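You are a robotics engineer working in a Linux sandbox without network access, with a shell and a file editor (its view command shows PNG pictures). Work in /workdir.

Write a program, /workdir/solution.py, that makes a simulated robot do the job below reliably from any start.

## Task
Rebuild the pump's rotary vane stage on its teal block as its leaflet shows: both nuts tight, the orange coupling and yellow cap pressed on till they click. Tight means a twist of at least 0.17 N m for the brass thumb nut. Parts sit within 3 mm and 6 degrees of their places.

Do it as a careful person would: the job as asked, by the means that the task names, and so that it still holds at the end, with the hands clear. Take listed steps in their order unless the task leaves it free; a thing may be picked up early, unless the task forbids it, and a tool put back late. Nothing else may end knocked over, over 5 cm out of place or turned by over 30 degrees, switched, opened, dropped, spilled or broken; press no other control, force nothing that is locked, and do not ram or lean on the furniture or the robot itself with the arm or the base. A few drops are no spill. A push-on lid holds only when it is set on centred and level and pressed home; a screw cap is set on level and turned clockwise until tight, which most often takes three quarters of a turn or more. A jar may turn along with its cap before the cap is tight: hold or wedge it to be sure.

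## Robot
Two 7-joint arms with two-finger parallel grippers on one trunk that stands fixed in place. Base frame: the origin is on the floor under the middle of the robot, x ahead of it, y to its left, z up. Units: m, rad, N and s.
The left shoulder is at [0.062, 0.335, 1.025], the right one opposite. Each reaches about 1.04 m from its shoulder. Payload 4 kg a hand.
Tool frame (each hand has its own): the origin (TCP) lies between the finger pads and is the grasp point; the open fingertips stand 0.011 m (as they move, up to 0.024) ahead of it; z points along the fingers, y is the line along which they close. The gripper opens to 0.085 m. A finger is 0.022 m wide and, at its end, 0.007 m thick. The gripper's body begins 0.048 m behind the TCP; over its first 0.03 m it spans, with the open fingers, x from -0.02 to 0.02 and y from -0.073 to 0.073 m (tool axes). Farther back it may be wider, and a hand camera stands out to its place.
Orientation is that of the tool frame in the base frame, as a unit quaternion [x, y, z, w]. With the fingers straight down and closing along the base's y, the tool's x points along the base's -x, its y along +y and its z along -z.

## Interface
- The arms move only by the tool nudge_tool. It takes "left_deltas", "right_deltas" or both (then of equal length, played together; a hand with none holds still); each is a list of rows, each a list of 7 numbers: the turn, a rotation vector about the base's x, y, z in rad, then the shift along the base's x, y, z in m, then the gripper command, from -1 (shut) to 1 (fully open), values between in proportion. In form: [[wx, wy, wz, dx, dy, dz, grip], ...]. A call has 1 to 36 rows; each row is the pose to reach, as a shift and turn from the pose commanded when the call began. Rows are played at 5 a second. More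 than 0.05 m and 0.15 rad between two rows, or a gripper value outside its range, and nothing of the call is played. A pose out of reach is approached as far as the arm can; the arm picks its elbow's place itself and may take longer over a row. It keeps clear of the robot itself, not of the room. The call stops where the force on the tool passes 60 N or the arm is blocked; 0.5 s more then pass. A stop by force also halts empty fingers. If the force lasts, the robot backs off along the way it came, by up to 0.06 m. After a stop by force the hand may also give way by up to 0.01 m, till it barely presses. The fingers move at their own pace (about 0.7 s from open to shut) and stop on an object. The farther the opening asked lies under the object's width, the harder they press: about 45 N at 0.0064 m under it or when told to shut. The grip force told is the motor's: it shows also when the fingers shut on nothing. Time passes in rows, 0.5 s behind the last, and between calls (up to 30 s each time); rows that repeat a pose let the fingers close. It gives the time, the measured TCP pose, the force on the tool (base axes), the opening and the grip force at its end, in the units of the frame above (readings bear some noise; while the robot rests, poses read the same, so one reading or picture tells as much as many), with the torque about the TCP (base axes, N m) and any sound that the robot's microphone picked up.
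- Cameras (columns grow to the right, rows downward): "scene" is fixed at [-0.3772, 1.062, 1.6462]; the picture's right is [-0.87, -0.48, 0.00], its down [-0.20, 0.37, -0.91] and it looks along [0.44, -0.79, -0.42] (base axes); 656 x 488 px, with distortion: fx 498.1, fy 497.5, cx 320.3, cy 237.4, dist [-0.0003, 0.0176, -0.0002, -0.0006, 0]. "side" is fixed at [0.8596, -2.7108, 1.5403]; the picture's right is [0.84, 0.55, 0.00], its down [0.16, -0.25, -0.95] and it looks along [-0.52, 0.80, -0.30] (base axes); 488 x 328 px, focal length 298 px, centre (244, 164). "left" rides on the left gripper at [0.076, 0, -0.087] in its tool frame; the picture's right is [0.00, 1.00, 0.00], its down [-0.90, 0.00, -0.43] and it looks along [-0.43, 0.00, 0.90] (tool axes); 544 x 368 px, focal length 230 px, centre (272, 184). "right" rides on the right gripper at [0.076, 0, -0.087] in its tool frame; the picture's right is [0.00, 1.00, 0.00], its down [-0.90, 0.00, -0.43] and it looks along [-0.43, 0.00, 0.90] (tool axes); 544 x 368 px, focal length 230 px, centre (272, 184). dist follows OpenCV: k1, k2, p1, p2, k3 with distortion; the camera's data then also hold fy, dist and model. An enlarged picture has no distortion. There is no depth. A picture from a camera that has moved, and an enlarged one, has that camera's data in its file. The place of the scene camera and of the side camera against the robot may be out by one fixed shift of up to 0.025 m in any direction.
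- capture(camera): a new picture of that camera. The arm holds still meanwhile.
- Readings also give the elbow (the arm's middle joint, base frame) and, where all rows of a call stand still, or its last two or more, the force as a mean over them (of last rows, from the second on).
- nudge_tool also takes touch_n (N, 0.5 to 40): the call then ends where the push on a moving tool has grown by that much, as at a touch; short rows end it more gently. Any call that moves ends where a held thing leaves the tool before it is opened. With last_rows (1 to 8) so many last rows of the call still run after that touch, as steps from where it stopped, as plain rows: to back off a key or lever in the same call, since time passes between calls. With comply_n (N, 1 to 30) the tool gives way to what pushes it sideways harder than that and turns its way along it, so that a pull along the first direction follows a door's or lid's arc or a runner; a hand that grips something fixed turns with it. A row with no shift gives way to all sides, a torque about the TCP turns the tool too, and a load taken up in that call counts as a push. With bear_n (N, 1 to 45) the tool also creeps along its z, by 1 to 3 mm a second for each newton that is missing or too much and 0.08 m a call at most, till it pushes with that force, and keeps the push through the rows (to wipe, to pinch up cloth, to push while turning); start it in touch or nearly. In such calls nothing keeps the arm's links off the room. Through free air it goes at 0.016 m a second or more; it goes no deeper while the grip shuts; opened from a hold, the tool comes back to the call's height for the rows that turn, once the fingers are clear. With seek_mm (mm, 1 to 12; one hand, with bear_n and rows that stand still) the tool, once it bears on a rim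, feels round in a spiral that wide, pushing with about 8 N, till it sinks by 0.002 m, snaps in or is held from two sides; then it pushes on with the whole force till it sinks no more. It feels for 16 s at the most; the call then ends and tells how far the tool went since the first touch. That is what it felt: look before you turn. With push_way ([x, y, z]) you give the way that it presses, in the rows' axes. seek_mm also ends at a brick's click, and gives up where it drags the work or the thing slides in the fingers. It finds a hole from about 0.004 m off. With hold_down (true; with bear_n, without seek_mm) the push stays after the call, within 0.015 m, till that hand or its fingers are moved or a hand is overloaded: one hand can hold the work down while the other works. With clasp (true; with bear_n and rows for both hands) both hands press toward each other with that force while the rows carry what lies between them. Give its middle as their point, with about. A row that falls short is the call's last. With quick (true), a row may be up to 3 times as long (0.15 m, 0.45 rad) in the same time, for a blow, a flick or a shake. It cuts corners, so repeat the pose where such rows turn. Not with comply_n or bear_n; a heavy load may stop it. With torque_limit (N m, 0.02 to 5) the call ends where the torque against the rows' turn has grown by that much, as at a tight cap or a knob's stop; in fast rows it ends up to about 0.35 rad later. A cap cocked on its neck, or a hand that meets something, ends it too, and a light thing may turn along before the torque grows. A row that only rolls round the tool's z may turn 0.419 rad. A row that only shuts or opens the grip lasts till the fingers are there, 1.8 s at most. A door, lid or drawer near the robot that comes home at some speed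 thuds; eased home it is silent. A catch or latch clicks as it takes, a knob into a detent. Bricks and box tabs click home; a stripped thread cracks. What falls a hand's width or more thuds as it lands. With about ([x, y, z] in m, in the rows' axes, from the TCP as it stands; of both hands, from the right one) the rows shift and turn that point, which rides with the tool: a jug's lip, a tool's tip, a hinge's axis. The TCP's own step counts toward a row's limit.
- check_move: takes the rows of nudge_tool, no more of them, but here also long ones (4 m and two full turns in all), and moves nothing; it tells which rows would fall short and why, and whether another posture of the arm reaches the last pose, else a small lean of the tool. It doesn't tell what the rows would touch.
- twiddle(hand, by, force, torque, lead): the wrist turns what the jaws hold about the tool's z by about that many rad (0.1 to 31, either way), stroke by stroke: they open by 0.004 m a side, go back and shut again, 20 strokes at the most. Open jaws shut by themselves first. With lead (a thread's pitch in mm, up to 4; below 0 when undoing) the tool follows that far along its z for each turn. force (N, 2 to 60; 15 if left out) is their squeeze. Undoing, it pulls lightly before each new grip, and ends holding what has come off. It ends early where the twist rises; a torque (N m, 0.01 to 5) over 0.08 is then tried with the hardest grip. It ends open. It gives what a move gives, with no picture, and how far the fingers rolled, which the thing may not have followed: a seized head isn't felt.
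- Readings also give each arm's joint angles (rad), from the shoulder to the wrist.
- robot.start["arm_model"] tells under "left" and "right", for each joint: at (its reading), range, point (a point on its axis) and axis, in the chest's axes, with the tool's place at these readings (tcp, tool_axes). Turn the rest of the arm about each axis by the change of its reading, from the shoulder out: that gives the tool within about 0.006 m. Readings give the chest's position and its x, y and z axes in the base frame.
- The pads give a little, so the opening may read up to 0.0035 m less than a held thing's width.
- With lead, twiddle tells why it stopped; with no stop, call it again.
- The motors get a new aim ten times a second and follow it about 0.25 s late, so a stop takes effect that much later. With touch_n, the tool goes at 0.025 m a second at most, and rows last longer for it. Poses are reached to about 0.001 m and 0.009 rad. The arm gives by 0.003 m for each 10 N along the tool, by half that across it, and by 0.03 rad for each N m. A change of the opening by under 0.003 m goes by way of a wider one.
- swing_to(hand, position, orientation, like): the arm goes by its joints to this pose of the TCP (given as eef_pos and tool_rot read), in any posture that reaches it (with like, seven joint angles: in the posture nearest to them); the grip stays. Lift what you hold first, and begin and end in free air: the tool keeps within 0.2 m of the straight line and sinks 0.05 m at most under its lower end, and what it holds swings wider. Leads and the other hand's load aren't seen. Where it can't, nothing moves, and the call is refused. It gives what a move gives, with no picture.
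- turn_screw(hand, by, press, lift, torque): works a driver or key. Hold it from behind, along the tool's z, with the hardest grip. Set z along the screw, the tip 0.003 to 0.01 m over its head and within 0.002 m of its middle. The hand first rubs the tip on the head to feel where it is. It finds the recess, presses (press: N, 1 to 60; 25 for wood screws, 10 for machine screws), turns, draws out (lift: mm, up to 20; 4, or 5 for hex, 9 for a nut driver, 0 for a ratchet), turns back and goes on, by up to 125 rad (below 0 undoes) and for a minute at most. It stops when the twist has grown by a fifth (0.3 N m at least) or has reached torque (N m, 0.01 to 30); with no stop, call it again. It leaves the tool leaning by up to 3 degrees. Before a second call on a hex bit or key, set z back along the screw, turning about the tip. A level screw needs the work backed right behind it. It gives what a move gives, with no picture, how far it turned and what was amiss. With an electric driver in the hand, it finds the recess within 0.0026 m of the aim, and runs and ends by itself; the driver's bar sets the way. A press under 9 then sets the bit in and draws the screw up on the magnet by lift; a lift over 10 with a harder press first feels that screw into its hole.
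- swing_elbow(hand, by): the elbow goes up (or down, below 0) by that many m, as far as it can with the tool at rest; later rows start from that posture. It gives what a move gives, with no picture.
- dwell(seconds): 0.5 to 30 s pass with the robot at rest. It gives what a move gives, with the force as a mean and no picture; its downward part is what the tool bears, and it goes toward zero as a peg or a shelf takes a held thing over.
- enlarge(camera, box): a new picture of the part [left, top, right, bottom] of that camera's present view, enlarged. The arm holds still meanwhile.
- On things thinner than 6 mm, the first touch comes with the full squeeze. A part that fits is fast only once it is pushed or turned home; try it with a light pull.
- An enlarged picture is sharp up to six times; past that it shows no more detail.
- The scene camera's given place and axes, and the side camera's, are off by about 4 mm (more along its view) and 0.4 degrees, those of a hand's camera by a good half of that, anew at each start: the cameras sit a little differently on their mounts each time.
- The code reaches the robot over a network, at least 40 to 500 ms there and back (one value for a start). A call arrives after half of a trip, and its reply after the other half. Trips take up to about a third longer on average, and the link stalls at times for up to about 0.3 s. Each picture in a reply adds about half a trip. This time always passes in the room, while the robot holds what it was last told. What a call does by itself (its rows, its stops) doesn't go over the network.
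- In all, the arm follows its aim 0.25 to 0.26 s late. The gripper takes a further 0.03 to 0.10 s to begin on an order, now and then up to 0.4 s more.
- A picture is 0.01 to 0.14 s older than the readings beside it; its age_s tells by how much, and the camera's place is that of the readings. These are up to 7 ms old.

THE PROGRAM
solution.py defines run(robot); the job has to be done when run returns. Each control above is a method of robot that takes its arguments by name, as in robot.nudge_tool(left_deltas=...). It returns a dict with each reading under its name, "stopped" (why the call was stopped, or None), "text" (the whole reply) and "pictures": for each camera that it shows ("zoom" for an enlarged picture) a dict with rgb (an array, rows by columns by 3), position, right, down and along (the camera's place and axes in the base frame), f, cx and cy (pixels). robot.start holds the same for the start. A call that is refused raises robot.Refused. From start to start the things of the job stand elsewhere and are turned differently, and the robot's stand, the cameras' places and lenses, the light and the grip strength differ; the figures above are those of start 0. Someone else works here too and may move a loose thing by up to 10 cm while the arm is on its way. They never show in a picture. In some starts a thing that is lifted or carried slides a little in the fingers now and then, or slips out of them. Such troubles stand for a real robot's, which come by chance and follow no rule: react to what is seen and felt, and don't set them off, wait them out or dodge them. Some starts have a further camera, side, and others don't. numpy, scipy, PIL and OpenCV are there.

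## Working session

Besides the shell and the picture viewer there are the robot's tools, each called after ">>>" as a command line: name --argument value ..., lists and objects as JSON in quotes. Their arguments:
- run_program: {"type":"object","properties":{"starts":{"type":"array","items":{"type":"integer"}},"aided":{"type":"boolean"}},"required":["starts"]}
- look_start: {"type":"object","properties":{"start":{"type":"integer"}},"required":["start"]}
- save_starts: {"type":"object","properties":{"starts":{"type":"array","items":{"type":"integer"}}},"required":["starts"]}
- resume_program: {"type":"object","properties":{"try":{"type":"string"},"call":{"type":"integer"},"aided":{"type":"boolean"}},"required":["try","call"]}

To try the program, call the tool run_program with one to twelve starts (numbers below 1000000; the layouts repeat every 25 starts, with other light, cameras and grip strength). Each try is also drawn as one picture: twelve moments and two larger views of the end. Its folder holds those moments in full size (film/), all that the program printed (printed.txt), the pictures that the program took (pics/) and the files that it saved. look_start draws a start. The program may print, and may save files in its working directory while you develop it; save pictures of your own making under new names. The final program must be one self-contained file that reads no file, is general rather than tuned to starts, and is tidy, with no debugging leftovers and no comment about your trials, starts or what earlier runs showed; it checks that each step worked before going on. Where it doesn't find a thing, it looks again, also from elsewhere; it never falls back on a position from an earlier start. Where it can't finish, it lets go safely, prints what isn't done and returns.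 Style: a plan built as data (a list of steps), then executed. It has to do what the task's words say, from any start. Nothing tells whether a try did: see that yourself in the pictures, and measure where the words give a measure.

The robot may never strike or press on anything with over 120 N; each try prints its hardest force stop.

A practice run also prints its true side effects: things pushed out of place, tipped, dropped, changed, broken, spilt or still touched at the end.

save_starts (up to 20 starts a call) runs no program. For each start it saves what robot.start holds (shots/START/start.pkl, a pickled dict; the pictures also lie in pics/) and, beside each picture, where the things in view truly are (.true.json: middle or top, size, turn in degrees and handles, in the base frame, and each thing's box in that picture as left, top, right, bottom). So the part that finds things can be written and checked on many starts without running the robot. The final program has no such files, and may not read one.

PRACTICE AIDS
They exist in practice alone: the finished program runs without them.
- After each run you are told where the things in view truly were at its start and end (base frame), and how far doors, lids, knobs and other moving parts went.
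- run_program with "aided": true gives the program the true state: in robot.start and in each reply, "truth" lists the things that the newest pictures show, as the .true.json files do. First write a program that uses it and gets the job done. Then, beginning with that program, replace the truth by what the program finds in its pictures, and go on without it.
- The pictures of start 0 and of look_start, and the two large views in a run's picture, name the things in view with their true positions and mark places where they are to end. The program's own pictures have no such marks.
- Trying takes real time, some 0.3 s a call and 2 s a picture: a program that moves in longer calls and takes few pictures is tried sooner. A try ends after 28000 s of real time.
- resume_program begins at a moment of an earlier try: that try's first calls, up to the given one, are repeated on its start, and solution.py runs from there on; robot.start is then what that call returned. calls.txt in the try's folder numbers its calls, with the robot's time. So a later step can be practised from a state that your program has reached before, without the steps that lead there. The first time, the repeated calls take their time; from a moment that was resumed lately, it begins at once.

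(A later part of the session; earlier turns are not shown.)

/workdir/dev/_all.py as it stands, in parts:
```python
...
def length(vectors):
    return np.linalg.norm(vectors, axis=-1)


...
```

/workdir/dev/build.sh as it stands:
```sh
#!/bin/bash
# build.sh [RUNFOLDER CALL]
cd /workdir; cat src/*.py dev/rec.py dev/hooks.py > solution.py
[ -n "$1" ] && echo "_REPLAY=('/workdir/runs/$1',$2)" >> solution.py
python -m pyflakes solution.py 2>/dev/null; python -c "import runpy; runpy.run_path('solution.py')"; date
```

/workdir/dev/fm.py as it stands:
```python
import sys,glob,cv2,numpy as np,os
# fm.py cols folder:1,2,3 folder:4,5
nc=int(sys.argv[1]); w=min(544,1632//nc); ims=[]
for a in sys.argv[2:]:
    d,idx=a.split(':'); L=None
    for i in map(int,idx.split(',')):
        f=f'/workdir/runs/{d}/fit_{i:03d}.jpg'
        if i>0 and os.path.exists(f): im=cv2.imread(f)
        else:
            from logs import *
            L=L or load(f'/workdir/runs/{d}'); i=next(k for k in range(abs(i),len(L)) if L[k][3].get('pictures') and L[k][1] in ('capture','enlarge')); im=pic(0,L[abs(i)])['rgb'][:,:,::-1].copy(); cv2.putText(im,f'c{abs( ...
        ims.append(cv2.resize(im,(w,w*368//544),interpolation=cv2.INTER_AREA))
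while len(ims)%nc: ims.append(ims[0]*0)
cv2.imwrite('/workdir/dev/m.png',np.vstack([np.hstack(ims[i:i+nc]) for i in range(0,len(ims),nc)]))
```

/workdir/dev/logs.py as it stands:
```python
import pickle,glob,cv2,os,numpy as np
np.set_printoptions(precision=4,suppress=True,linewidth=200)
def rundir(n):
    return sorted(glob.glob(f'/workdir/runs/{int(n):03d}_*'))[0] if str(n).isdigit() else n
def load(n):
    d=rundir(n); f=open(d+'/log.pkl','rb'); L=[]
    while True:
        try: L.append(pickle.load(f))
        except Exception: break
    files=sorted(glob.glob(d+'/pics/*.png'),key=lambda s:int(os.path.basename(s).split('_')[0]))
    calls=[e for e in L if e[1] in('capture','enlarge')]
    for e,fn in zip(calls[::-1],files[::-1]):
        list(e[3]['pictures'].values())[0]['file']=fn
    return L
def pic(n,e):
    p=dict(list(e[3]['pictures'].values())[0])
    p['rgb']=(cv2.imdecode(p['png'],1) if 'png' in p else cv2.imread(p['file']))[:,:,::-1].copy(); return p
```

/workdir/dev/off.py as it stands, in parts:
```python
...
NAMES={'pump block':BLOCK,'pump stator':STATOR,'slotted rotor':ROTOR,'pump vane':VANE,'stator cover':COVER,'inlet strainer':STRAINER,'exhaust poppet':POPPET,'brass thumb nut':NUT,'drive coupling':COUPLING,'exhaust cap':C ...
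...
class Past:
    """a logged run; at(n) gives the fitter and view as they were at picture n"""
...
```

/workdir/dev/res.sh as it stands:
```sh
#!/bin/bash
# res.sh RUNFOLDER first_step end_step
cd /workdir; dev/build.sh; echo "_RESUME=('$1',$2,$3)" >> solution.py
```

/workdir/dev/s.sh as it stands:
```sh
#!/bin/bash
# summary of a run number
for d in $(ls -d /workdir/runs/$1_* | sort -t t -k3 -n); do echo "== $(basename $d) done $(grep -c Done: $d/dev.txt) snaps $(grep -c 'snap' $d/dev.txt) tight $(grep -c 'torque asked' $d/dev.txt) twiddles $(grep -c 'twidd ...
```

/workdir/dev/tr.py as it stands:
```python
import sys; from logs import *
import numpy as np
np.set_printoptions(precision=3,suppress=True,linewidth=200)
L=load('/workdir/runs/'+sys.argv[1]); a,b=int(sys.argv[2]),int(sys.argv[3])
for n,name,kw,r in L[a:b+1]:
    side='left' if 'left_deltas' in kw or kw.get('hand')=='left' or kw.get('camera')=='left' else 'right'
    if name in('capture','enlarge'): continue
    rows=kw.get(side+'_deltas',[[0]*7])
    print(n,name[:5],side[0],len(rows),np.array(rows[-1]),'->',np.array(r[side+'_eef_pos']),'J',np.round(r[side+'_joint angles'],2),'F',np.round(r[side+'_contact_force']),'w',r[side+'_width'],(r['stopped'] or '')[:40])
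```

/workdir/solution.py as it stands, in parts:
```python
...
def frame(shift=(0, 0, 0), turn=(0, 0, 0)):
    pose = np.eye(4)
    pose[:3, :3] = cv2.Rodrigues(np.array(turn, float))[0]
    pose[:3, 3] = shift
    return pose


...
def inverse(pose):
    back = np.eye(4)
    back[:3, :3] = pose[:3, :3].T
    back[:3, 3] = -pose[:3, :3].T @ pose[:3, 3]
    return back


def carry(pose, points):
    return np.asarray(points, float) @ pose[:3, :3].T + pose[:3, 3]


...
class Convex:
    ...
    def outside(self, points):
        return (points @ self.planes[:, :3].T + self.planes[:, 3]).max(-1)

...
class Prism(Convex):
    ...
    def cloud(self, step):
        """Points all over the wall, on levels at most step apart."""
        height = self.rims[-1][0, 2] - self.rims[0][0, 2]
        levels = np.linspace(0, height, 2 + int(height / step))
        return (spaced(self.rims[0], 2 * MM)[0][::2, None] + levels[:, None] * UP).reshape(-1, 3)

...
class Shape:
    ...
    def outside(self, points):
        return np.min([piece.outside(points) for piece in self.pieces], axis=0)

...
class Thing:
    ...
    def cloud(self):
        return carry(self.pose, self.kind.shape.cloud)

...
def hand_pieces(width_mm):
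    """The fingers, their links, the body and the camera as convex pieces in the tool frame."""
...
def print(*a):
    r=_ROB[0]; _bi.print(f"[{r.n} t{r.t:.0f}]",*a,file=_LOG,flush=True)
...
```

```bash
cd /workdir && grep -n "DRILL" runs/030_start9/dev.txt | cut -c1-160 | tail -3; dev/res.sh 030_start9 9 11
```

```text
183:[274 t485]   the thumb nut DRILL dropped in row 12 of 14 at [542.64 112.47 857.45]
340:[484 t1202]   the strainer DRILL dropped in row 3 of 12 at [662.62 130.74 850.85]
417:[590 t1422]   the poppet DRILL dropped in row 22 of 22 at [511.6  142.76 861.5 ]
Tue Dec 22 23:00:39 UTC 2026
```

>>> resume_program --try "030_start9" --call 590

```text
start 9: the program ran to its end; ended at 1784 s after 173 calls; force stops 0; side effects: none; picture: runs/031_start9/film.png
truly, at the start (base frame, m): pump block middle [0.578, 0.085, 0.775], turned 138.0 degrees; pump stator middle [0.591, 0.219, 0.754], turned 133.0 degrees; slotted rotor middle [0.756, -0.093, 0.782], turned -76.0 degrees; pump vane middle [0.66, -0.118, 0.771], turned -76.0 degrees; pump vane middle [0.706, -0.106, 0.771], turned -76.0 degrees; stator cover middle [0.377, 0.081, 0.75], turned 88.0 degrees; inlet strainer middle [0.661, 0.132, 0.752], turned 12.0 degrees; exhaust poppet middle [0.613, -0.13, 0.757], turned -76.0 degrees; brass thumb nut middle [0.488, -0.026, 0.748], turned -103.0 degrees; brass thumb nut middle [0.755, 0.112, 0.748], turned -93.0 degrees; drive coupling middle [0.477, -0.09, 0.75], turned 90.0 degrees; exhaust cap middle [0.719, 0.064, 0.755], turned 39.0 degrees; rotor stand middle [0.684, -0.111, 0.753], turned -76.0 degrees; funnel cup middle [0.803, -0.166, 0.774], turned -45.0 degrees; rotary vane stage leaflet middle [0.8, 0.306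, 0.873], turned -43.0 degrees; funnel lid middle [0.767, -0.279, 0.753], turned -45.0 degrees
truly, at the end (base frame, m): pump block middle [0.578, 0.085, 0.775], turned 138.0 degrees; pump stator middle [0.578, 0.084, 0.778], turned 138.0 degrees; stator cover middle [0.579, 0.085, 0.802], turned 138.0 degrees; inlet strainer middle [0.645, 0.026, 0.76], turned 147.0 degrees; exhaust poppet middle [0.511, 0.145, 0.776], turned 128.0 degrees; brass thumb nut middle [0.543, 0.117, 0.808], turned -20.0 degrees; brass thumb nut middle [0.614, 0.053, 0.808], turned -127.0 degrees; drive coupling middle [0.577, 0.083, 0.823], turned 34.0 degrees; exhaust cap middle [0.511, 0.145, 0.779], turned 27.0 degrees
```

```bash
cd /workdir && dev/s.sh 031 | head -30; cat src/*.py > solution.py; python - <<'E'
import ast,re,collections
src=open('solution.py').read(); t=ast.parse(src)
names=collections.Counter()
for n in ast.walk(t):
    if isinstance(n,ast.Name) and isinstance(n.ctx,ast.Load): names[n.id]+=1
    if isinstance(n,ast.Attribute) and isinstance(n.ctx,ast.Load): names[n.attr]+=1
defs=[]
for n in ast.walk(t):
    if isinstance(n,(ast.FunctionDef,ast.ClassDef)): defs.append(n.name)
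    if isinstance(n,(ast.Import,ast.ImportFrom)): defs+=[a.asname or a.name for a in n.names]
    if isinstance(n,ast.Name) and isinstance(n.ctx,ast.Store): defs.append(n.id)
    if isinstance(n,ast.Attribute) and isinstance(n.ctx,ast.Store): defs.append(n.attr)
print('unused',sorted({d for d in defs if not names[d]}))
for f in ast.walk(t):
    if isinstance(f,ast.FunctionDef):
        used={n.id for n in ast.walk(f) if isinstance(n,ast.Name) and isinstance(n.ctx,ast.Load)}
        st={n.id for n in ast.walk(f) if isinstance(n,ast.Name) and isinstance(n.ctx,ast.Store)}|{a.arg for a in f.args.args}
        u=st-used-{'self','_'}
        if u: print(f.name,u)
print(max(map(len,src.split('\n'))), len(src.split('\n')))
print(re.findall(r'.*(?:open\(|truth|trial|debug|start \d|TODO).*',src))
E
python -c "import runpy; runpy.run_path('solution.py')"
```

```text
== 031_start9 done 11 snaps 1 tight 0 twiddles 0 seeks 0 [172 t1784] END cpu 86.56
[39 t1503] EXAMINE poppet [420.07 160.45 748.33] yaw -155.0 tilt 91.6
[47 t1519] the poppet is not between the fingers, which shut to 0 mm
[56 t1538] EXAMINE poppet [409.94 157.99 748.44] yaw 152.0 tilt 91.9
[75 t1585] the poppet cannot be reached: the open fingers touched something
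[85 t1608] EXAMINE poppet [410.11 156.99 747.2] yaw -28.9 tilt 90.0
[92 t1626] the poppet cannot be reached: the open fingers touched something
[102 t1648] EXAMINE poppet [409.91 156.69 747.2] yaw -29.1 tilt 90.0
[122 t1691] EXAMINE poppet [367.6 81.52 747.2] yaw -29.1 tilt 90.0
[122 t1691] SETDOWN poppet [367.6 81.52 747.2] yaw -29.1 tilt 90.0
unused ['_', 'run']
134 1912
[]
```

```bash
cd /workdir && awk -F'[][ ]' '$2>=30 && $2<=135' runs/031_start9/dev.txt | sed 's/  */ /g' | cut -c1-150 | head -70; python dev/fm.py 3 031_start9:37,39,44,54,56,72,83,85,90 2>&1 | tail -2; ls runs/031_start9 | grep fit_ | tr '\n' ' '
```

```text
[30 t1479] judge poppet 0.44 [439.04 163.3 740.63] yaw 0.0 tilt 0.0
[30 t1479] judge poppet 0.42 [439.09 163.37 741. ] yaw 0.0 tilt 0.0
[30 t1479] judge poppet 0.44 [439.05 163.26 740.75] yaw 0.0 tilt 0.0
[30 t1479] judge poppet 0.79 [420.1 160.46 747.7 ] yaw 26.1 tilt 90.0
[30 t1479] judge poppet 0.42 [438.3 163.82 761.13] yaw 180.0 tilt 180.0
[30 t1479] fit poppet [-0.76 0.82 -1.48] [-0.69 1.47 -0.86] q=0.83 z=746.5
[35 t1494] judge rotor stand 0.99 [ 685.03 -111.42 740.35] yaw 104.3 tilt 0.0
[39 t1503] judge poppet 0.71 [419.75 160.51 747.08] yaw -154.3 tilt 91.6
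[39 t1503] judge poppet 0.38 [438.88 164.84 740.71] yaw 0.0 tilt 0.0
[39 t1503] judge poppet 0.68 [420.03 160.38 747.24] yaw 26.2 tilt 90.0
[39 t1503] judge poppet 0.29 [433.64 167.38 761.11] yaw 180.0 tilt 180.0
[39 t1503] EXAMINE poppet [420.07 160.45 748.33] yaw -155.0 tilt 91.6
[39 t1503] Done: stator over the studs
[39 t1503] Done: rotor into the stator
[39 t1503] Done: first vane into its slot
[39 t1503] Done: second vane into its slot
[39 t1503] Done: cover on, red dot to red dot
[39 t1503] Done: first nut on and tight
[39 t1503] Done: second nut on and tight
[39 t1503] Done: coupling pressed on the shaft
[39 t1503] Done: strainer into IN
[39 t1503] CHOOSE poppet None 0.6s
[39 t1503] CHOOSE poppet ('left', 'twist 33 lean 38') 0.5s
[41 t1510] fit poppet [0.61 0.33 0. ] [ 0. 0. -0.59] q=0.80 z=748.3
[41 t1510] fit poppet [0.62 0.32 0. ] [ 0. 0. -0.46] q=0.80 z=748.3
[43 t1513] fit poppet [-0.23 -0.28 0. ] [0. 0. 0.45] q=0.76 z=748.3
[45 t1516] feel 5 True [0.57 0.24 1.6 ] [-0.7 0.9 0. ]
[47 t1519] the poppet is not between the fingers, which shut to 0 mm
[52 t1526] judge poppet 0.39 [425.07 149.75 740.3 ] yaw 0.0 tilt 0.0
[52 t1526] judge poppet 0.40 [425.15 149.74 740.19] yaw 0.0 tilt 0.0
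[52 t1526] judge poppet 0.41 [425.15 149.74 740.23] yaw 0.0 tilt 0.0
[52 t1526] judge poppet 0.85 [410. 157.76 747.12] yaw -26.6 tilt 90.0
[52 t1526] judge poppet 0.29 [423.54 153.9 761.29] yaw 180.0 tilt 180.0
[52 t1526] fit poppet [ 0.07 0.11 -0.17] [ 0.88 1.74 -0.96] q=0.89 z=747.3
[56 t1538] judge poppet 0.84 [409.74 158.16 746.99] yaw 151.7 tilt 91.9
[56 t1538] judge poppet 0.29 [427.38 148.9 739.68] yaw 0.0 tilt 0.0
[56 t1538] judge poppet 0.79 [409.68 157.64 746.99] yaw -26.5 tilt 90.0
[56 t1538] judge poppet 0.34 [424.81 149.99 761.35] yaw 180.0 tilt 180.0
[56 t1538] EXAMINE poppet [409.94 157.99 748.44] yaw 152.0 tilt 91.9
[56 t1538] CHOOSE poppet None 0.9s
[56 t1538] CHOOSE poppet ('right', 'twist 119 lean 45') 0.9s
[60 t1555] fit block [ 1.07 -1.85 -0.1 ] [ 0. 0. -0.08] q=0.90 z=740.3
[62 t1558] fit block [ 0.18 -2.22 -0.25] [ 0. 0. -0.06] q=0.94 z=740.1
[64 t1562] fit block [-0.23 -2.18 -0.4 ] [ 0. 0. -0.09] q=0.88 z=740.0
[66 t1566] fit block [-0.98 -1.17 -0.38] [ 0. 0. -0.04] q=0.92 z=740.0
[68 t1570] fit block [-0.65 -0.88 -0.1 ] [ 0. 0. -0.07] q=0.91 z=740.2
[68 t1570] CAL right [-1.01 -0.75 0.04] [ 1.1 3.81 -1.36] [578.83 84.13 739.76] yaw 138.5 tilt 0.0
[71 t1579] fit poppet [ 0.05 -1.05 0. ] [0. 0. 1.59] q=0.80 z=748.4
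[73 t1582] fit poppet [-0.05 -0.16 0. ] [ 0. 0. -1.] q=0.66 z=748.4
[75 t1585] feel 5 False [ 1.98 -1.65 17.14] [-1.1 -1.6 3. ]
[75 t1585] the poppet cannot be reached: the open fingers touched something
[80 t1592] judge block 0.92 [579.91 84.15 739.76] yaw 138.5 tilt 0.0
[81 t1592] judge poppet 0.28 [424.56 152.69 739.29] yaw 0.0 tilt 0.0
[81 t1592] judge poppet 0.32 [424.12 153.3 739.19] yaw 0.0 tilt 0.0
[81 t1592] judge poppet 0.33 [424.08 153.25 739.67] yaw 0.0 tilt 0.0
[81 t1592] judge poppet 0.85 [410.37 156.74 747.02] yaw -28.0 tilt 90.0
[81 t1592] judge poppet 0.23 [423. 149.49 760.63] yaw 180.0 tilt 180.0
[81 t1592] fit poppet [-0.16 0.26 1.43] [-0.9 -1.71 0.32] q=0.85 z=748.1
[85 t1608] judge poppet 0.79 [410.26 157.19 747.51] yaw -28.3 tilt 88.1
[85 t1608] judge poppet 0.31 [426.75 159.29 740.89] yaw 0.0 tilt 0.0
[85 t1608] judge poppet 0.86 [410.36 157.27 748.2 ] yaw -28.4 tilt 90.0
[85 t1608] judge poppet 0.31 [425.04 156.16 761.66] yaw 180.0 tilt 180.0
[85 t1608] EXAMINE poppet [410.11 156.99 747.2 ] yaw -28.9 tilt 90.0
[85 t1608] CHOOSE poppet None 0.9s
[85 t1608] CHOOSE poppet ('right', 'twist 118 lean 45') 0.9s
[88 t1621] fit poppet [ 0.12 -0.08 0. ] [0. 0. 2.06] q=0.78 z=747.2
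[88 t1621] fit poppet [ 0.14 -0.02 0. ] [0. 0. 1.53] q=0.84 z=747.2
[90 t1623] fit poppet [-0.19 -0.25 0. ] [0. 0. 0.75] q=0.69 z=747.2
[92 t1626] feel 5 False [-0.33 -0.46 17.57] [-0.8 -1.8 0.6]
[92 t1626] the poppet cannot be reached: the open fingers touched something
fit_007.jpg fit_008.jpg fit_013.jpg fit_015.jpg fit_017.jpg fit_019.jpg fit_021.jpg fit_023.jpg fit_028.jpg fit_029.jpg fit_030.jpg fit_034.jpg fit_035.jpg fit_039.jpg fit_041.jpg fit_043.jpg fit_051.jpg fit_052.jpg fit_056.jpg fit_060.jpg fit_062.jpg fit_064.jpg fit_066.jpg fit_068.jpg fit_071.jpg fit_073.jpg fit_080.jpg fit_081.jpg fit_085.jpg fit_088.jpg fit_090.jpg fit_097.jpg fit_098.jpg fit_102.jpg fit_104.jpg fit_106.jpg fit_110.jpg fit_113.jpg fit_115.jpg fit_122.jpg fit_124.jpg fit_126.jpg fit_130.jpg fit_133.jpg fit_134.jpg fit_136.jpg fit_139.jpg fit_144.jpg fit_145.jpg fit_149.jpg fit_151.jpg fit_155.jpg fit_158.jpg fit_159.jpg fit_161.jpg fit_164.jpg fit_170.jpg fit_171.jpg 
```

```bash
cd /workdir && python dev/fm.py 3 031_start9:30,39,41,43,56,71,85,88,90 2>&1 | tail -2; python dev/tr.py 031_start9 73 76 | cut -c1-260;  python dev/tr.py 031_start9 90 93 | cut -c1-260
```

```text
74 nudge r 1 [ 0.005 -0.002 -0.019  0.    -0.003 -0.006 -0.326] -> [0.433 0.144 0.785] J [ 0.31  1.44 -1.02  0.78  0.29  1.44  1.85] F [-2.  0.  2.] w 0.0284 
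75 nudge r 4 [-0.001  0.005 -0.001  0.     0.001 -0.015 -0.326] -> [0.435 0.144 0.786] J [ 0.3   1.43 -1.01  0.79  0.28  1.44  1.84] F [-1. -2.  3.] w 0.0284 stopped in row 3 (right hand): the force
76 nudge r 21 [-0.579 -0.133 -1.687 -0.031 -0.014  0.179  1.   ] -> [0.403 0.13  0.965] J [ 0.77  0.53 -0.26  1.48  0.19  0.89 -0.14] F [ 0. -1. -0.] w 0.0845 
91 nudge r 1 [ 0.002 -0.006  0.017 -0.001 -0.001 -0.007 -0.326] -> [0.433 0.145 0.786] J [ 0.3   1.48 -1.17  0.76  0.45  1.48  1.78] F [-2. -3.  5.] w 0.0284 
92 nudge r 4 [ 0.005  0.009  0.002  0.     0.    -0.016 -0.326] -> [0.433 0.145 0.786] J [ 0.3   1.48 -1.17  0.77  0.44  1.48  1.78] F [-1. -2.  1.] w 0.0284 stopped in row 2 (right hand): the force
93 nudge r 21 [-0.579 -0.137 -1.702 -0.031 -0.015  0.179  1.   ] -> [0.401 0.13  0.965] J [ 0.64  0.56 -0.47  1.47  0.33  0.92 -0.25] F [ 1.  0. -0.] w 0.085 
```

View /workdir/dev/m.png

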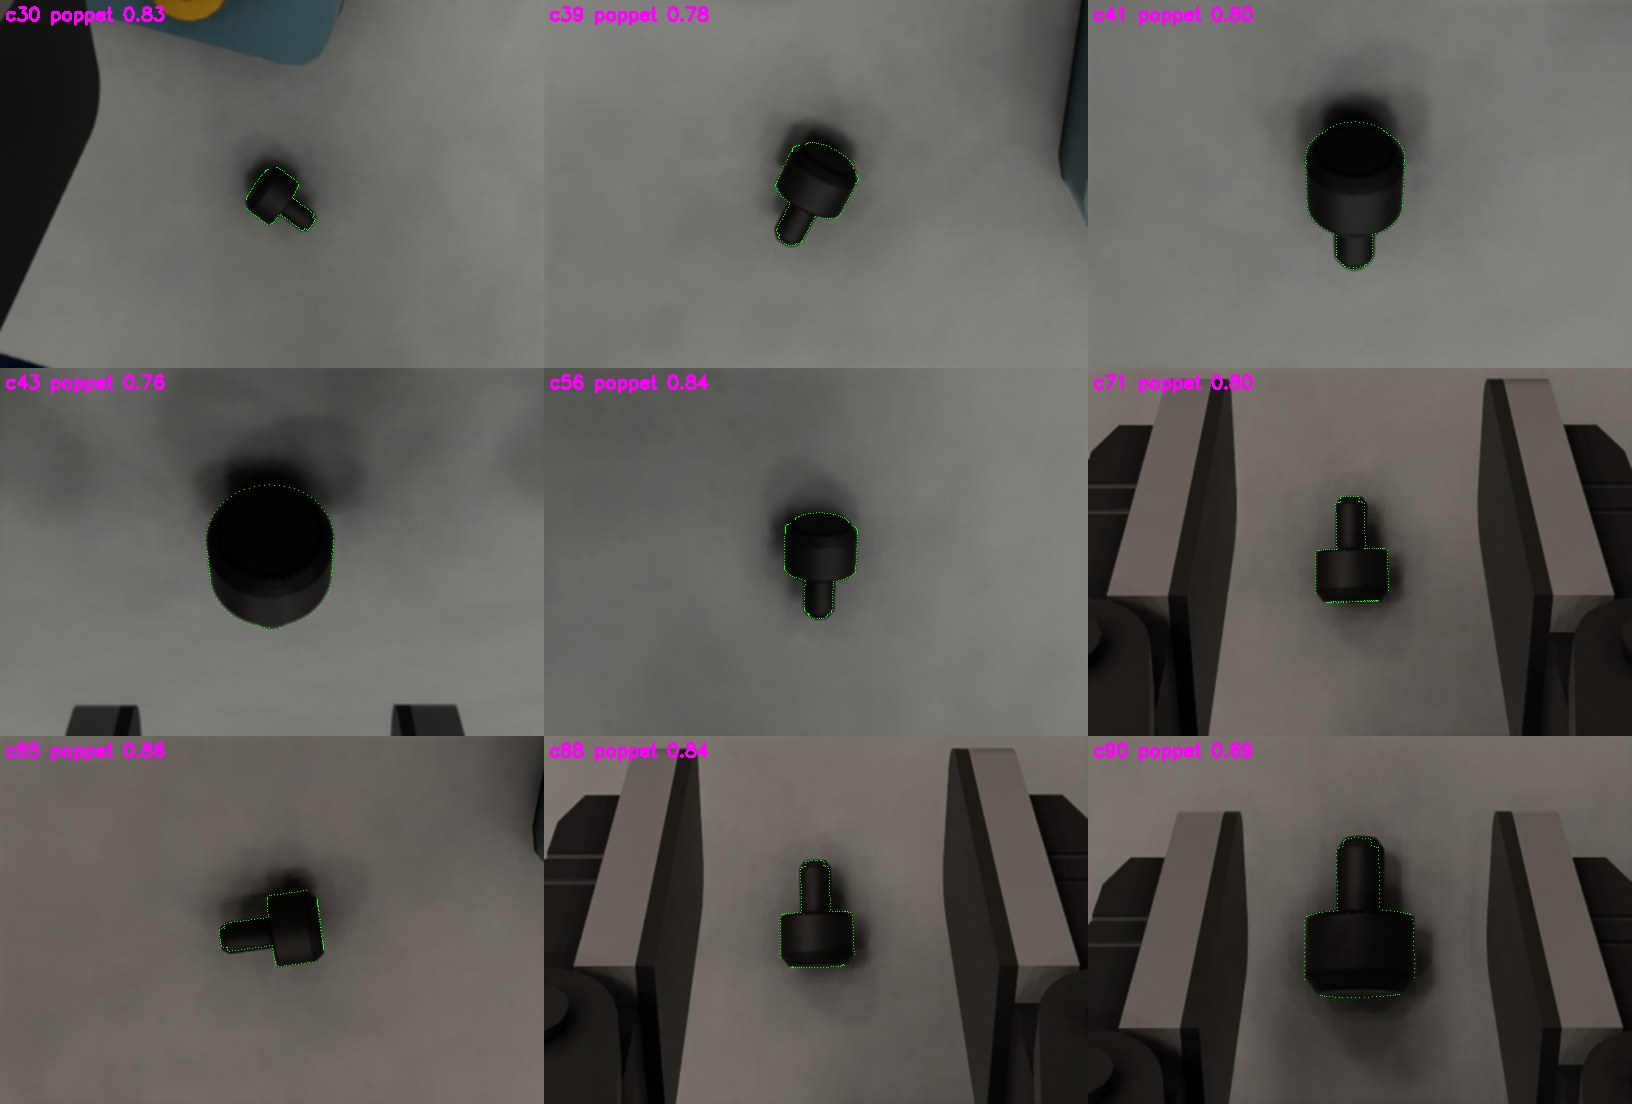

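```bash
cd /workdir && grep -B1 "open fingers touched" runs/0{15,2?,30,31}_*/dev.txt 2>/dev/null | grep feel | sed 's/  */ /g' | cut -c1-150; cat dev/tr.py; python - <<'E'
import pickle,glob
print(glob.glob('/workdir/runs/031_start9/*.pkl'))
E
cat dev/rec.py | head -50
```

```text
runs/020_start18/dev.txt-[212 t367] feel 5 False [-0.13 0.83 14.41] [0.3 2. 0.5]
runs/030_start1/dev.txt-[400 t640] feel 5 False [ 0.28 -0.89 17.39] [-0.1 0.4 0.9]
runs/031_start9/dev.txt-[75 t1585] feel 5 False [ 1.98 -1.65 17.14] [-1.1 -1.6 3. ]
runs/031_start9/dev.txt-[92 t1626] feel 5 False [-0.33 -0.46 17.57] [-0.8 -1.8 0.6]
import sys; from logs import *
import numpy as np
np.set_printoptions(precision=3,suppress=True,linewidth=200)
L=load('/workdir/runs/'+sys.argv[1]); a,b=int(sys.argv[2]),int(sys.argv[3])
for n,name,kw,r in L[a:b+1]:
    side='left' if 'left_deltas' in kw or kw.get('hand')=='left' or kw.get('camera')=='left' else 'right'
    if name in('capture','enlarge'): continue
    rows=kw.get(side+'_deltas',[[0]*7])
    print(n,name[:5],side[0],len(rows),np.array(rows[-1]),'->',np.array(r[side+'_eef_pos']),'J',np.round(r[side+'_joint angles'],2),'F',np.round(r[side+'_contact_force']),'w',r[side+'_width'],(r['stopped'] or '')[:40])
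['/workdir/runs/031_start9/snaps.pkl', '/workdir/runs/031_start9/log.pkl']

import pickle as _pk, time as _tm
_REPLAY=None; _RESUME=None
class Rec:
    """development recorder; with _REPLAY=(folder, call) it first replays that try's replies"""
    def __init__(s, robot):
        s._r=robot; s.start=robot.start; s.Refused=robot.Refused; s.n=0; s.t=0; s._f=open('log.pkl','wb'); s.old=[]
        if _REPLAY:
            f=open(_REPLAY[0]+'/log.pkl','rb')
            for k in range(_REPLAY[1]+1): s.old.append(_pk.load(f))
            s.start=s._get()
        if _RESUME:
            s.old=[_pk.load(open('/workdir/runs/'+_RESUME[0]+'/log.pkl','rb'))]; s.start=s._get()|{k:v for k,v in robot.dwell(seconds=0.5).items() if k!='pictures'}
        s._put('start',{},s.start)
    def _get(s,name='start'):
        e=s.old.pop(0); assert e[1]==name,(e[0],e[1],name); r=e[3]
        for v in r.get('pictures',{}).values(): v['rgb']=cv2.imdecode(v['png'],1)[:,:,::-1].copy()
        return r
    def _put(s,name,kw,r):
        q=dict(r); q['pictures']={k:{**{a:b for a,b in v.items() if a!='rgb'},'png':v['png'] if 'png' in v else cv2.imencode('.png',np.asarray(v['rgb'],np.uint8)[:,:,::-1])[1]} for k,v in r.get('pictures',{}).items()}
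        _pk.dump((s.n,name,kw,q),s._f); s._f.flush()
    def __getattr__(s,name):
        def call(**kw):
            r=s._get(name) if s.old else getattr(s._r,name)(**kw)
            s.n+=1; s._put(name,kw,r); s.t=r.get('t',s.t); return r
        return call
```

```bash
cd /workdir/dev && python - <<'E'
from logs import *
import numpy as np
for run,ns in (('031_start9',(72,74,75,76,89,91,92,93)),('030_start1',(399,400)),('020_start18',(211,212))):
    L=load('/workdir/runs/'+run)
    for n in ns:
        _,name,kw,r=L[n]
        side='left' if 'left_deltas' in kw else 'right'
        print(run,n,name,r['stopped'],r[side+'_eef_pos'],r[side+'_contact_force'],r[side+'_torque'],r[side+'_elbow'],np.round(r[side+'_joint angles'],2))
E
cat ../runs/031_start9/printed.txt; ls ../runs/031_start9/film
```

```text
031_start9 72 nudge_tool None [0.4333, 0.1479, 0.7908] [0.0, 0.2, 1.1] [-0.01, 0.0, 0.01] [0.4578, -0.201, 1.0806] [ 0.34  1.44 -1.02  0.72  0.28  1.5   1.85]
031_start9 74 nudge_tool None [0.4329, 0.1445, 0.7854] [-2.3, 0.2, 2.3] [-0.09, -0.35, -0.11] [0.4608, -0.2104, 1.087] [ 0.31  1.44 -1.02  0.78  0.29  1.44  1.85]
031_start9 75 nudge_tool stopped in row 3 (right hand): the force on the tool changed by as much as was asked; the commanded pose now lies on the row's line, as far along as the tool got [0.435, 0.1439, 0.7863] [-1.1, -1.6, 3.0] [-0.03, -0.25, -0.15] [0.4589, -0.2135, 1.0904] [ 0.3   1.43 -1.01  0.79  0.28  1.44  1.84]
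031_start9 76 nudge_tool None [0.4029, 0.1295, 0.9646] [0.3, -0.9, -0.4] [-0.02, -0.03, -0.02] [0.214, -0.1874, 1.3904] [ 0.77  0.53 -0.26  1.48  0.19  0.89 -0.14]
031_start9 89 nudge_tool None [0.4342, 0.1463, 0.7908] [-0.5, 1.0, 0.4] [-0.02, -0.02, -0.02] [0.4619, -0.2139, 1.0624] [ 0.3   1.49 -1.18  0.75  0.44  1.5   1.78]
031_start9 91 nudge_tool None [0.4332, 0.1453, 0.7862] [-1.5, -2.9, 4.9] [-0.02, -0.52, -0.28] [0.4619, -0.2149, 1.0691] [ 0.3   1.48 -1.17  0.76  0.45  1.48  1.78]
031_start9 92 nudge_tool stopped in row 2 (right hand): the force on the tool changed by as much as was asked; the commanded pose now lies on the row's line, as far along as the tool got [0.4332, 0.1453, 0.7863] [-0.8, -1.8, 0.6] [0.01, -0.15, -0.16] [0.4621, -0.2172, 1.0677] [ 0.3   1.48 -1.17  0.77  0.44  1.48  1.78]
031_start9 93 nudge_tool None [0.4011, 0.1299, 0.9645] [0.6, 0.4, -0.1] [0.0, 0.02, -0.01] [0.2411, -0.2031, 1.3829] [ 0.64  0.56 -0.47  1.47  0.33  0.92 -0.25]
030_start1 399 nudge_tool None [0.6217, 0.1186, 0.7921] [-1.2, 0.0, -0.6] [0.01, 0.01, 0.02] [0.3025, 0.0594, 1.2385] [ 0.86  1.03  0.42  1.28  0.31  0.96 -1.86]
030_start1 400 nudge_tool stopped in row 4 (left hand): the force on the tool changed by as much as was asked; the commanded pose now lies on the row's line, as far along as the tool got [0.6225, 0.1185, 0.7839] [-0.1, 0.4, 0.9] [-0.08, 0.02, -0.06] [0.3023, 0.0572, 1.2328] [ 0.86  1.05  0.42  1.28  0.31  0.94 -1.86]
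020_start18 211 nudge_tool None [0.5791, 0.2088, 0.8219] [0.5, 0.3, 0.3] [0.03, -0.02, 0.05] [0.3377, 0.3537, 1.3398] [-0.07  0.72  0.02  1.82 -1.02  0.68  0.53]
020_start18 212 nudge_tool stopped in row 8 (left hand): the force on the tool changed by as much as was asked; the commanded pose now lies on the row's line, as far along as the tool got [0.5797, 0.2106, 0.7958] [0.3, 2.0, 0.5] [0.09, 0.02, -0.02] [0.354, 0.3603, 1.3238] [-0.08  0.78  0.    1.83 -1.07  0.64  0.61]
00_0s.png
01_41s.png
02_99s.png
03_142s.png
04_253s.png
05_352s.png
06_550s.png
07_794s.png
08_1097s.png
09_1284s.png
10_1590s.png
11_1784s.png
```

View /workdir/runs/031_start9/film.png

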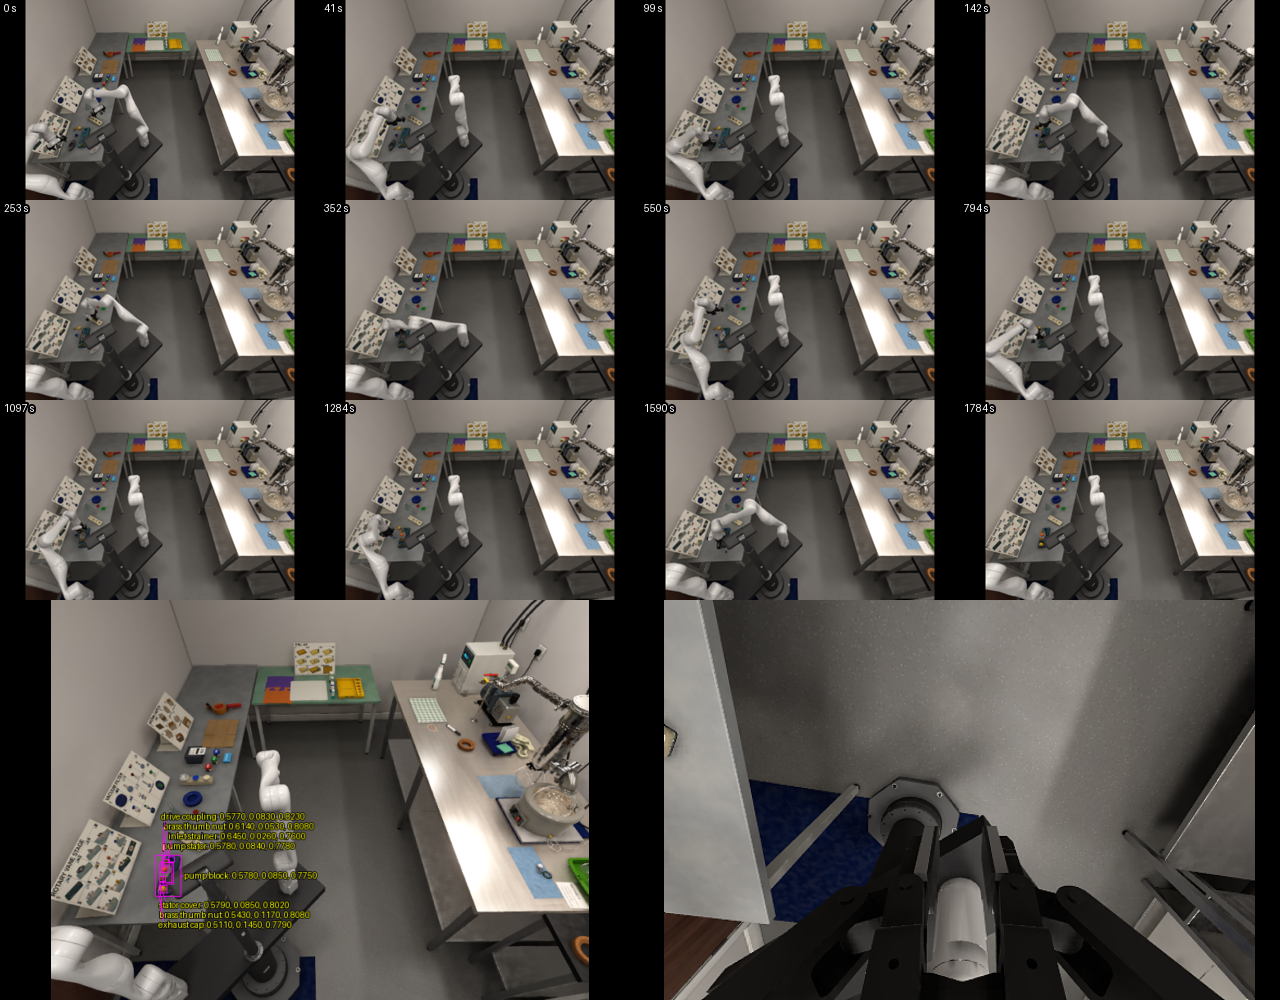

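```bash
cd /workdir/dev && cat off.py | head -40; python - <<'E'
from logs import *
import numpy as np, runpy, pickle
np.set_printoptions(precision=1,suppress=True,linewidth=200)
S=runpy.run_path('/workdir/solution.py'); globals().update(S)
kinds={k.name:k for k in S.values() if isinstance(k,Kind)}
for run,ns in (('031_start9',(72,74,75,89,91,92)),('030_start1',(400,)),('020_start18',(212,))):
    L=load('/workdir/runs/'+run)
    sn=[]
    try:
        f=open('/workdir/runs/'+run+'/snaps.pkl','rb')
        while True: sn.append(pickle.load(f))
    except Exception as e: pass
    for n in ns:
        _,name,kw,r=L[n]
        side='left' if 'left_deltas' in kw else 'right'
        T=frame(r[side+'_eef_pos'],Rotation.from_quat(r[side+'_tool_rot']).as_rotvec())
        s=[x for x in sn if x[0]<=n]
        if not s: continue
        s=s[-1][1]
        F=T[:3,:3].T@r[side+'_contact_force']; M=T[:3,:3].T@r[side+'_torque']
        print(run,n,'F tool',F,'r',np.cross(F,M)/(F@F)*1000)
        P=hand_pieces(round(r[side+'_width']*1000))
        for nm,pose,fit,_ in s['things']:
            if pose is None: continue
            c=carry(inverse(T)@pose,np.vstack([p.cloud(0.002) for p in kinds[nm].shape.pieces]))
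            g=np.array([p.outside(c) for p in P]); i,j=np.unravel_index(g.argmin(),g.shape)
            if g.min()<0.02: print('   ',nm,'gap',round(g.min()*1000,1),'piece',i,c[j]*1000)
E
```

```text
import sys,glob,pickle,json; sys.path.insert(0,'/workdir/dev')
from logs import *
import types
M=types.ModuleType('sol'); sys.modules['sol']=M
exec(compile(''.join(open(f).read() for f in sorted(glob.glob('/workdir/src/*.py'))),'/workdir/dev/_all.py','exec'),M.__dict__)
open('/workdir/dev/_all.py','w').write(''.join(open(f).read() for f in sorted(glob.glob('/workdir/src/*.py'))))
globals().update({k:v for k,v in M.__dict__.items() if not k.startswith('__')})
NAMES={'pump block':BLOCK,'pump stator':STATOR,'slotted rotor':ROTOR,'pump vane':VANE,'stator cover':COVER,'inlet strainer':STRAINER,'exhaust poppet':POPPET,'brass thumb nut':NUT,'drive coupling':COUPLING,'exhaust cap':CAP,'rotor stand':STAND}
class Fake:
    def __init__(s,start): s.start=start
def start(s): return pickle.load(open(f'/workdir/shots/{s}/start.pkl','rb'))
def truths(s):
    from lay import things
    return [Thing(NAMES[t['name']],yawed(t['yaw']*DEG,(*t['centre'][:2],t['foot_top_z'][0]))) for t in things(s) if t['name'] in NAMES]
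class Past:
    """a logged run; at(n) gives the fitter and view as they were at picture n"""
    def __init__(s,run):
        s.L=load('/workdir/runs/'+run)
        p=f'/workdir/runs/{run}/snaps.pkl'
        if os.path.exists(p):
            s.S={}; f=open(p,'rb')
            while True:
                try: n,v=pickle.load(f); s.S[n]=v
                except Exception: break
            c=None
            for v in s.S.values(): c=v['clutter']=c if v['clutter'] is None else v['clutter']
        else: s.S=pickle.load(open(f'/workdir/dev/tmp/{run}/snaps.pkl','rb'))
    def at(s,n):
        S=s.S[n]; f=Fitter(Fake(s.L[0][3]|{'pictures':{k:v|{'rgb':cv2.imdecode(v['png'],1)} for k,v in s.L[0][3]['pictures'].items()}}),PLAN); b=f.bench
        for t,(name,t_pose,fitted,last) in zip(b.things,S['things']):
            assert t.kind.name==name; t.pose,t.fitted,t.last_seen=t_pose,fitted,last
        b.table,b.clutter,b.ground=S['table'],S['clutter'],S['ground']
        arm=b.arms[S['side']=='right']; arm.mount=S['mount']; arm.hold=S['hold']; arm.load=None if S['load'] is None else b.things[S['load']]
        for a in b.arms: a.reply=[e[3] for e in s.L[:n] if 'left_eef_pos' in e[3]][-1]; a.rebase(); a.calibrated=True
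        view=View(pic(0,s.L[n]),arm); arm.view=lambda *a: view
        return f,arm,view
031_start9 72 F tool [ 0.8  0.2 -0.7] r [-2.7 -7.2 -4.9]
    thumb nut gap 16.4 piece 6 [-53.3  21.6 -88.8]
    poppet gap 9.4 piece 0 [-19.6  -6.4  33.1]
031_start9 74 F tool [ 3.1 -0.9 -0.1] r [  -6.3   -4.  -115.2]
    thumb nut gap 13.5 piece 6 [-50.4  19.1 -92.2]
    poppet gap 7.7 piece 0 [-18.7  -6.8  30.8]
031_start9 75 F tool [ 2.3 -1.9 -2. ] r [-43.4  18.8 -67. ]
    thumb nut gap 12.9 piece 6 [-49.9  19.6 -89.7]
    poppet gap 8.1 piece 0 [-18.9  -7.3  31.8]
031_start9 89 F tool [0.9 0.7 0.4] r [ 16.2 -15.3 -13.8]
    thumb nut gap 15.4 piece 6 [-52.4  21.1 -88.4]
    poppet gap 9.7 piece 0 [-20.7  -6.7  33. ]
031_start9 91 F tool [ 3.4 -3.3 -3.5] r [-52.8  30.5 -79.6]
    thumb nut gap 15.0 piece 6 [-51.9  21.2 -90.8]
    poppet gap 8.4 piece 0 [-19.3  -7.3  32.1]
031_start9 92 F tool [ 0.4 -2.  -0.5] r [-43.9  14.9 -87.6]
    thumb nut gap 14.9 piece 6 [-51.7  21.5 -90.8]
    poppet gap 8.5 piece 0 [-19.5  -7.7  32. ]
030_start1 400 F tool [ 0.8 -0.3 -0.6] r [-56.7   3.6 -76.7]
    block gap 11.6 piece 6 [-45.  -23.7 -61.8]
    cover gap 10.1 piece 6 [-47.   17.3 -66.7]
    rotor gap 9.3 piece 6 [-46.3  18.7 -80.9]
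    thumb nut gap 4.5 piece 0 [ -5.8 -11.4  27.9]
020_start18 212 F tool [ 1.  -1.2 -1.4] r [ -6.  -34.8  25.1]
    stator gap 0.7 piece 0 [  0.9 -36.2  15.8]
```

```bash
cd /workdir/dev && cat > t17.py <<'E'
from off import *
import os
np.set_printoptions(precision=1,suppress=True,linewidth=200)
kinds={k.name:k for k in NAMES.values()}
CL={n:np.vstack([p.cloud(0.004) for p in k.shape.pieces]) for n,k in kinds.items()}
tab={}
for d in sorted(glob.glob('/workdir/runs/0[23]*_start*')):
    if not os.path.exists(d+'/snaps.pkl'): continue
    try: P=Past(os.path.basename(d))
    except Exception as e: continue
    ks=sorted(P.S)
    for n,name,kw,r in P.L:
        if name!='nudge_tool': continue
        k=[x for x in ks if x<=n]
        if not k: continue
        side='left' if 'left_deltas' in kw else 'right'
        T=frame(r[side+'_eef_pos'],Rotation.from_quat(r[side+'_tool_rot']).as_rotvec())
        if T[2,3]>0.88 or T[2,2]<-0.95: continue
        hit=np.linalg.norm(r[side+'_torque'])>0.12 or r['stopped']
        for nm,pose,fit,_ in P.S[k[-1]]['things']:
            if pose is None or not (fit or nm=='block'): continue
            c=carry(inverse(T)@pose,CL[nm])*1000
            c=c[(c[:,2]<-60)]
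            rad=length(c[:,:2]); c=c[rad<75]; rad=rad[rad<75]
            for p,q in zip(c,rad):
                key=(int(round(np.degrees(np.arctan2(p[1],-p[0]))/20))*20,int(-p[2]//10)*10,bool(hit))
                if q<tab.get(key,(999,))[0]: tab[key]=(q,os.path.basename(d),n)
for hit in (False,True):
    print('hit',hit)
    A=sorted({k[0] for k in tab})
    print('    ',*[f'{a:5d}' for a in A])
    for z in range(60,200,10): print(f'{z:4d}',*[f'{tab[(a,z,hit)][0]:5.0f}' if (a,z,hit) in tab else '    .' for a in A])
print({v[1:] for k,v in tab.items() if v[0]<60 and k[1]>=70})
E
python t17.py
```

```text
hit False
      -160  -140  -120   -80   -60   -40   -20     0    20    40    60   100   120   140   160
  60    70    70    75    74    63    54    42    47    48    44    45     .    65    56    65
  70    70     .    74    70    68    56    52    62    54    44    46     .    61    68    65
  80     .     .     .     .    71    62    54    59    55    49    67     .    62    72    69
  90     .     .     .     .     .    58    63    60    54    55    67    72    69    73     .
 100     .     .     .     .     .    57    71    67    60    47    47    71    69    72     .
 110     .     .     .     .     .     .     .    71    61    44    45     .     .    70     .
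 120     .     .     .     .     .     .     .    75    62    45    45     .     .    73     .
 130     .     .     .     .     .     .     .    72    63    51    67     .     .     .     .
 140     .     .     .     .     .     .     .     .    66    57    72     .     .     .     .
 150     .     .     .     .     .     .     .     .    67    63    69     .     .     .     .
 160     .     .     .     .     .     .     .     .    73    70    69     .     .     .     .
 170     .     .     .     .     .     .     .     .     .     .    73     .     .     .     .
 180     .     .     .     .     .     .     .     .     .     .     .     .     .     .     .
 190     .     .     .     .     .     .     .     .     .     .     .     .     .     .     .
hit True
      -160  -140  -120   -80   -60   -40   -20     0    20    40    60   100   120   140   160
  60     .     .     .     .     .    52    43    56    50    56    70     .    65    56    65
  70     .     .     .     .     .     .    52    54    52    61     .     .    61    68    65
  80     .     .     .     .     .     .    54    62    50    57     .     .    62    72    69
  90     .     .     .     .     .     .     .    60    54    57     .    72    68    73     .
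 100     .     .     .     .     .     .     .    67    59    47    47    71    69    71     .
 110     .     .     .     .     .     .     .    71    61    43    44     .     .    70     .
 120     .     .     .     .     .     .     .    72    62    45    45     .     .    72     .
 130     .     .     .     .     .     .     .    70    63    51    67     .     .     .     .
 140     .     .     .     .     .     .     .    74    66    56    72     .    75     .     .
 150     .     .     .     .     .     .     .     .    67    62    68     .     .     .     .
 160     .     .     .     .     .     .     .     .    71    68    68     .     .     .     .
 170     .     .     .     .     .     .     .     .     .     .    72     .     .     .     .
 180     .     .     .     .     .     .     .     .     .     .     .     .     .     .     .
 190     .     .     .     .     .     .     .     .     .     .     .     .     .     .     .
{('030_start5', 356), ('030_start1', 432), ('030_start2', 549), ('030_start1', 400), ('030_start5', 375), ('031_start9', 74), ('030_start5', 355), ('024_start23', 325), ('030_start1', 399), ('030_start5', 357), ('031_start9', 72), ('030_start5', 376), ('031_start9', 75)}
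```

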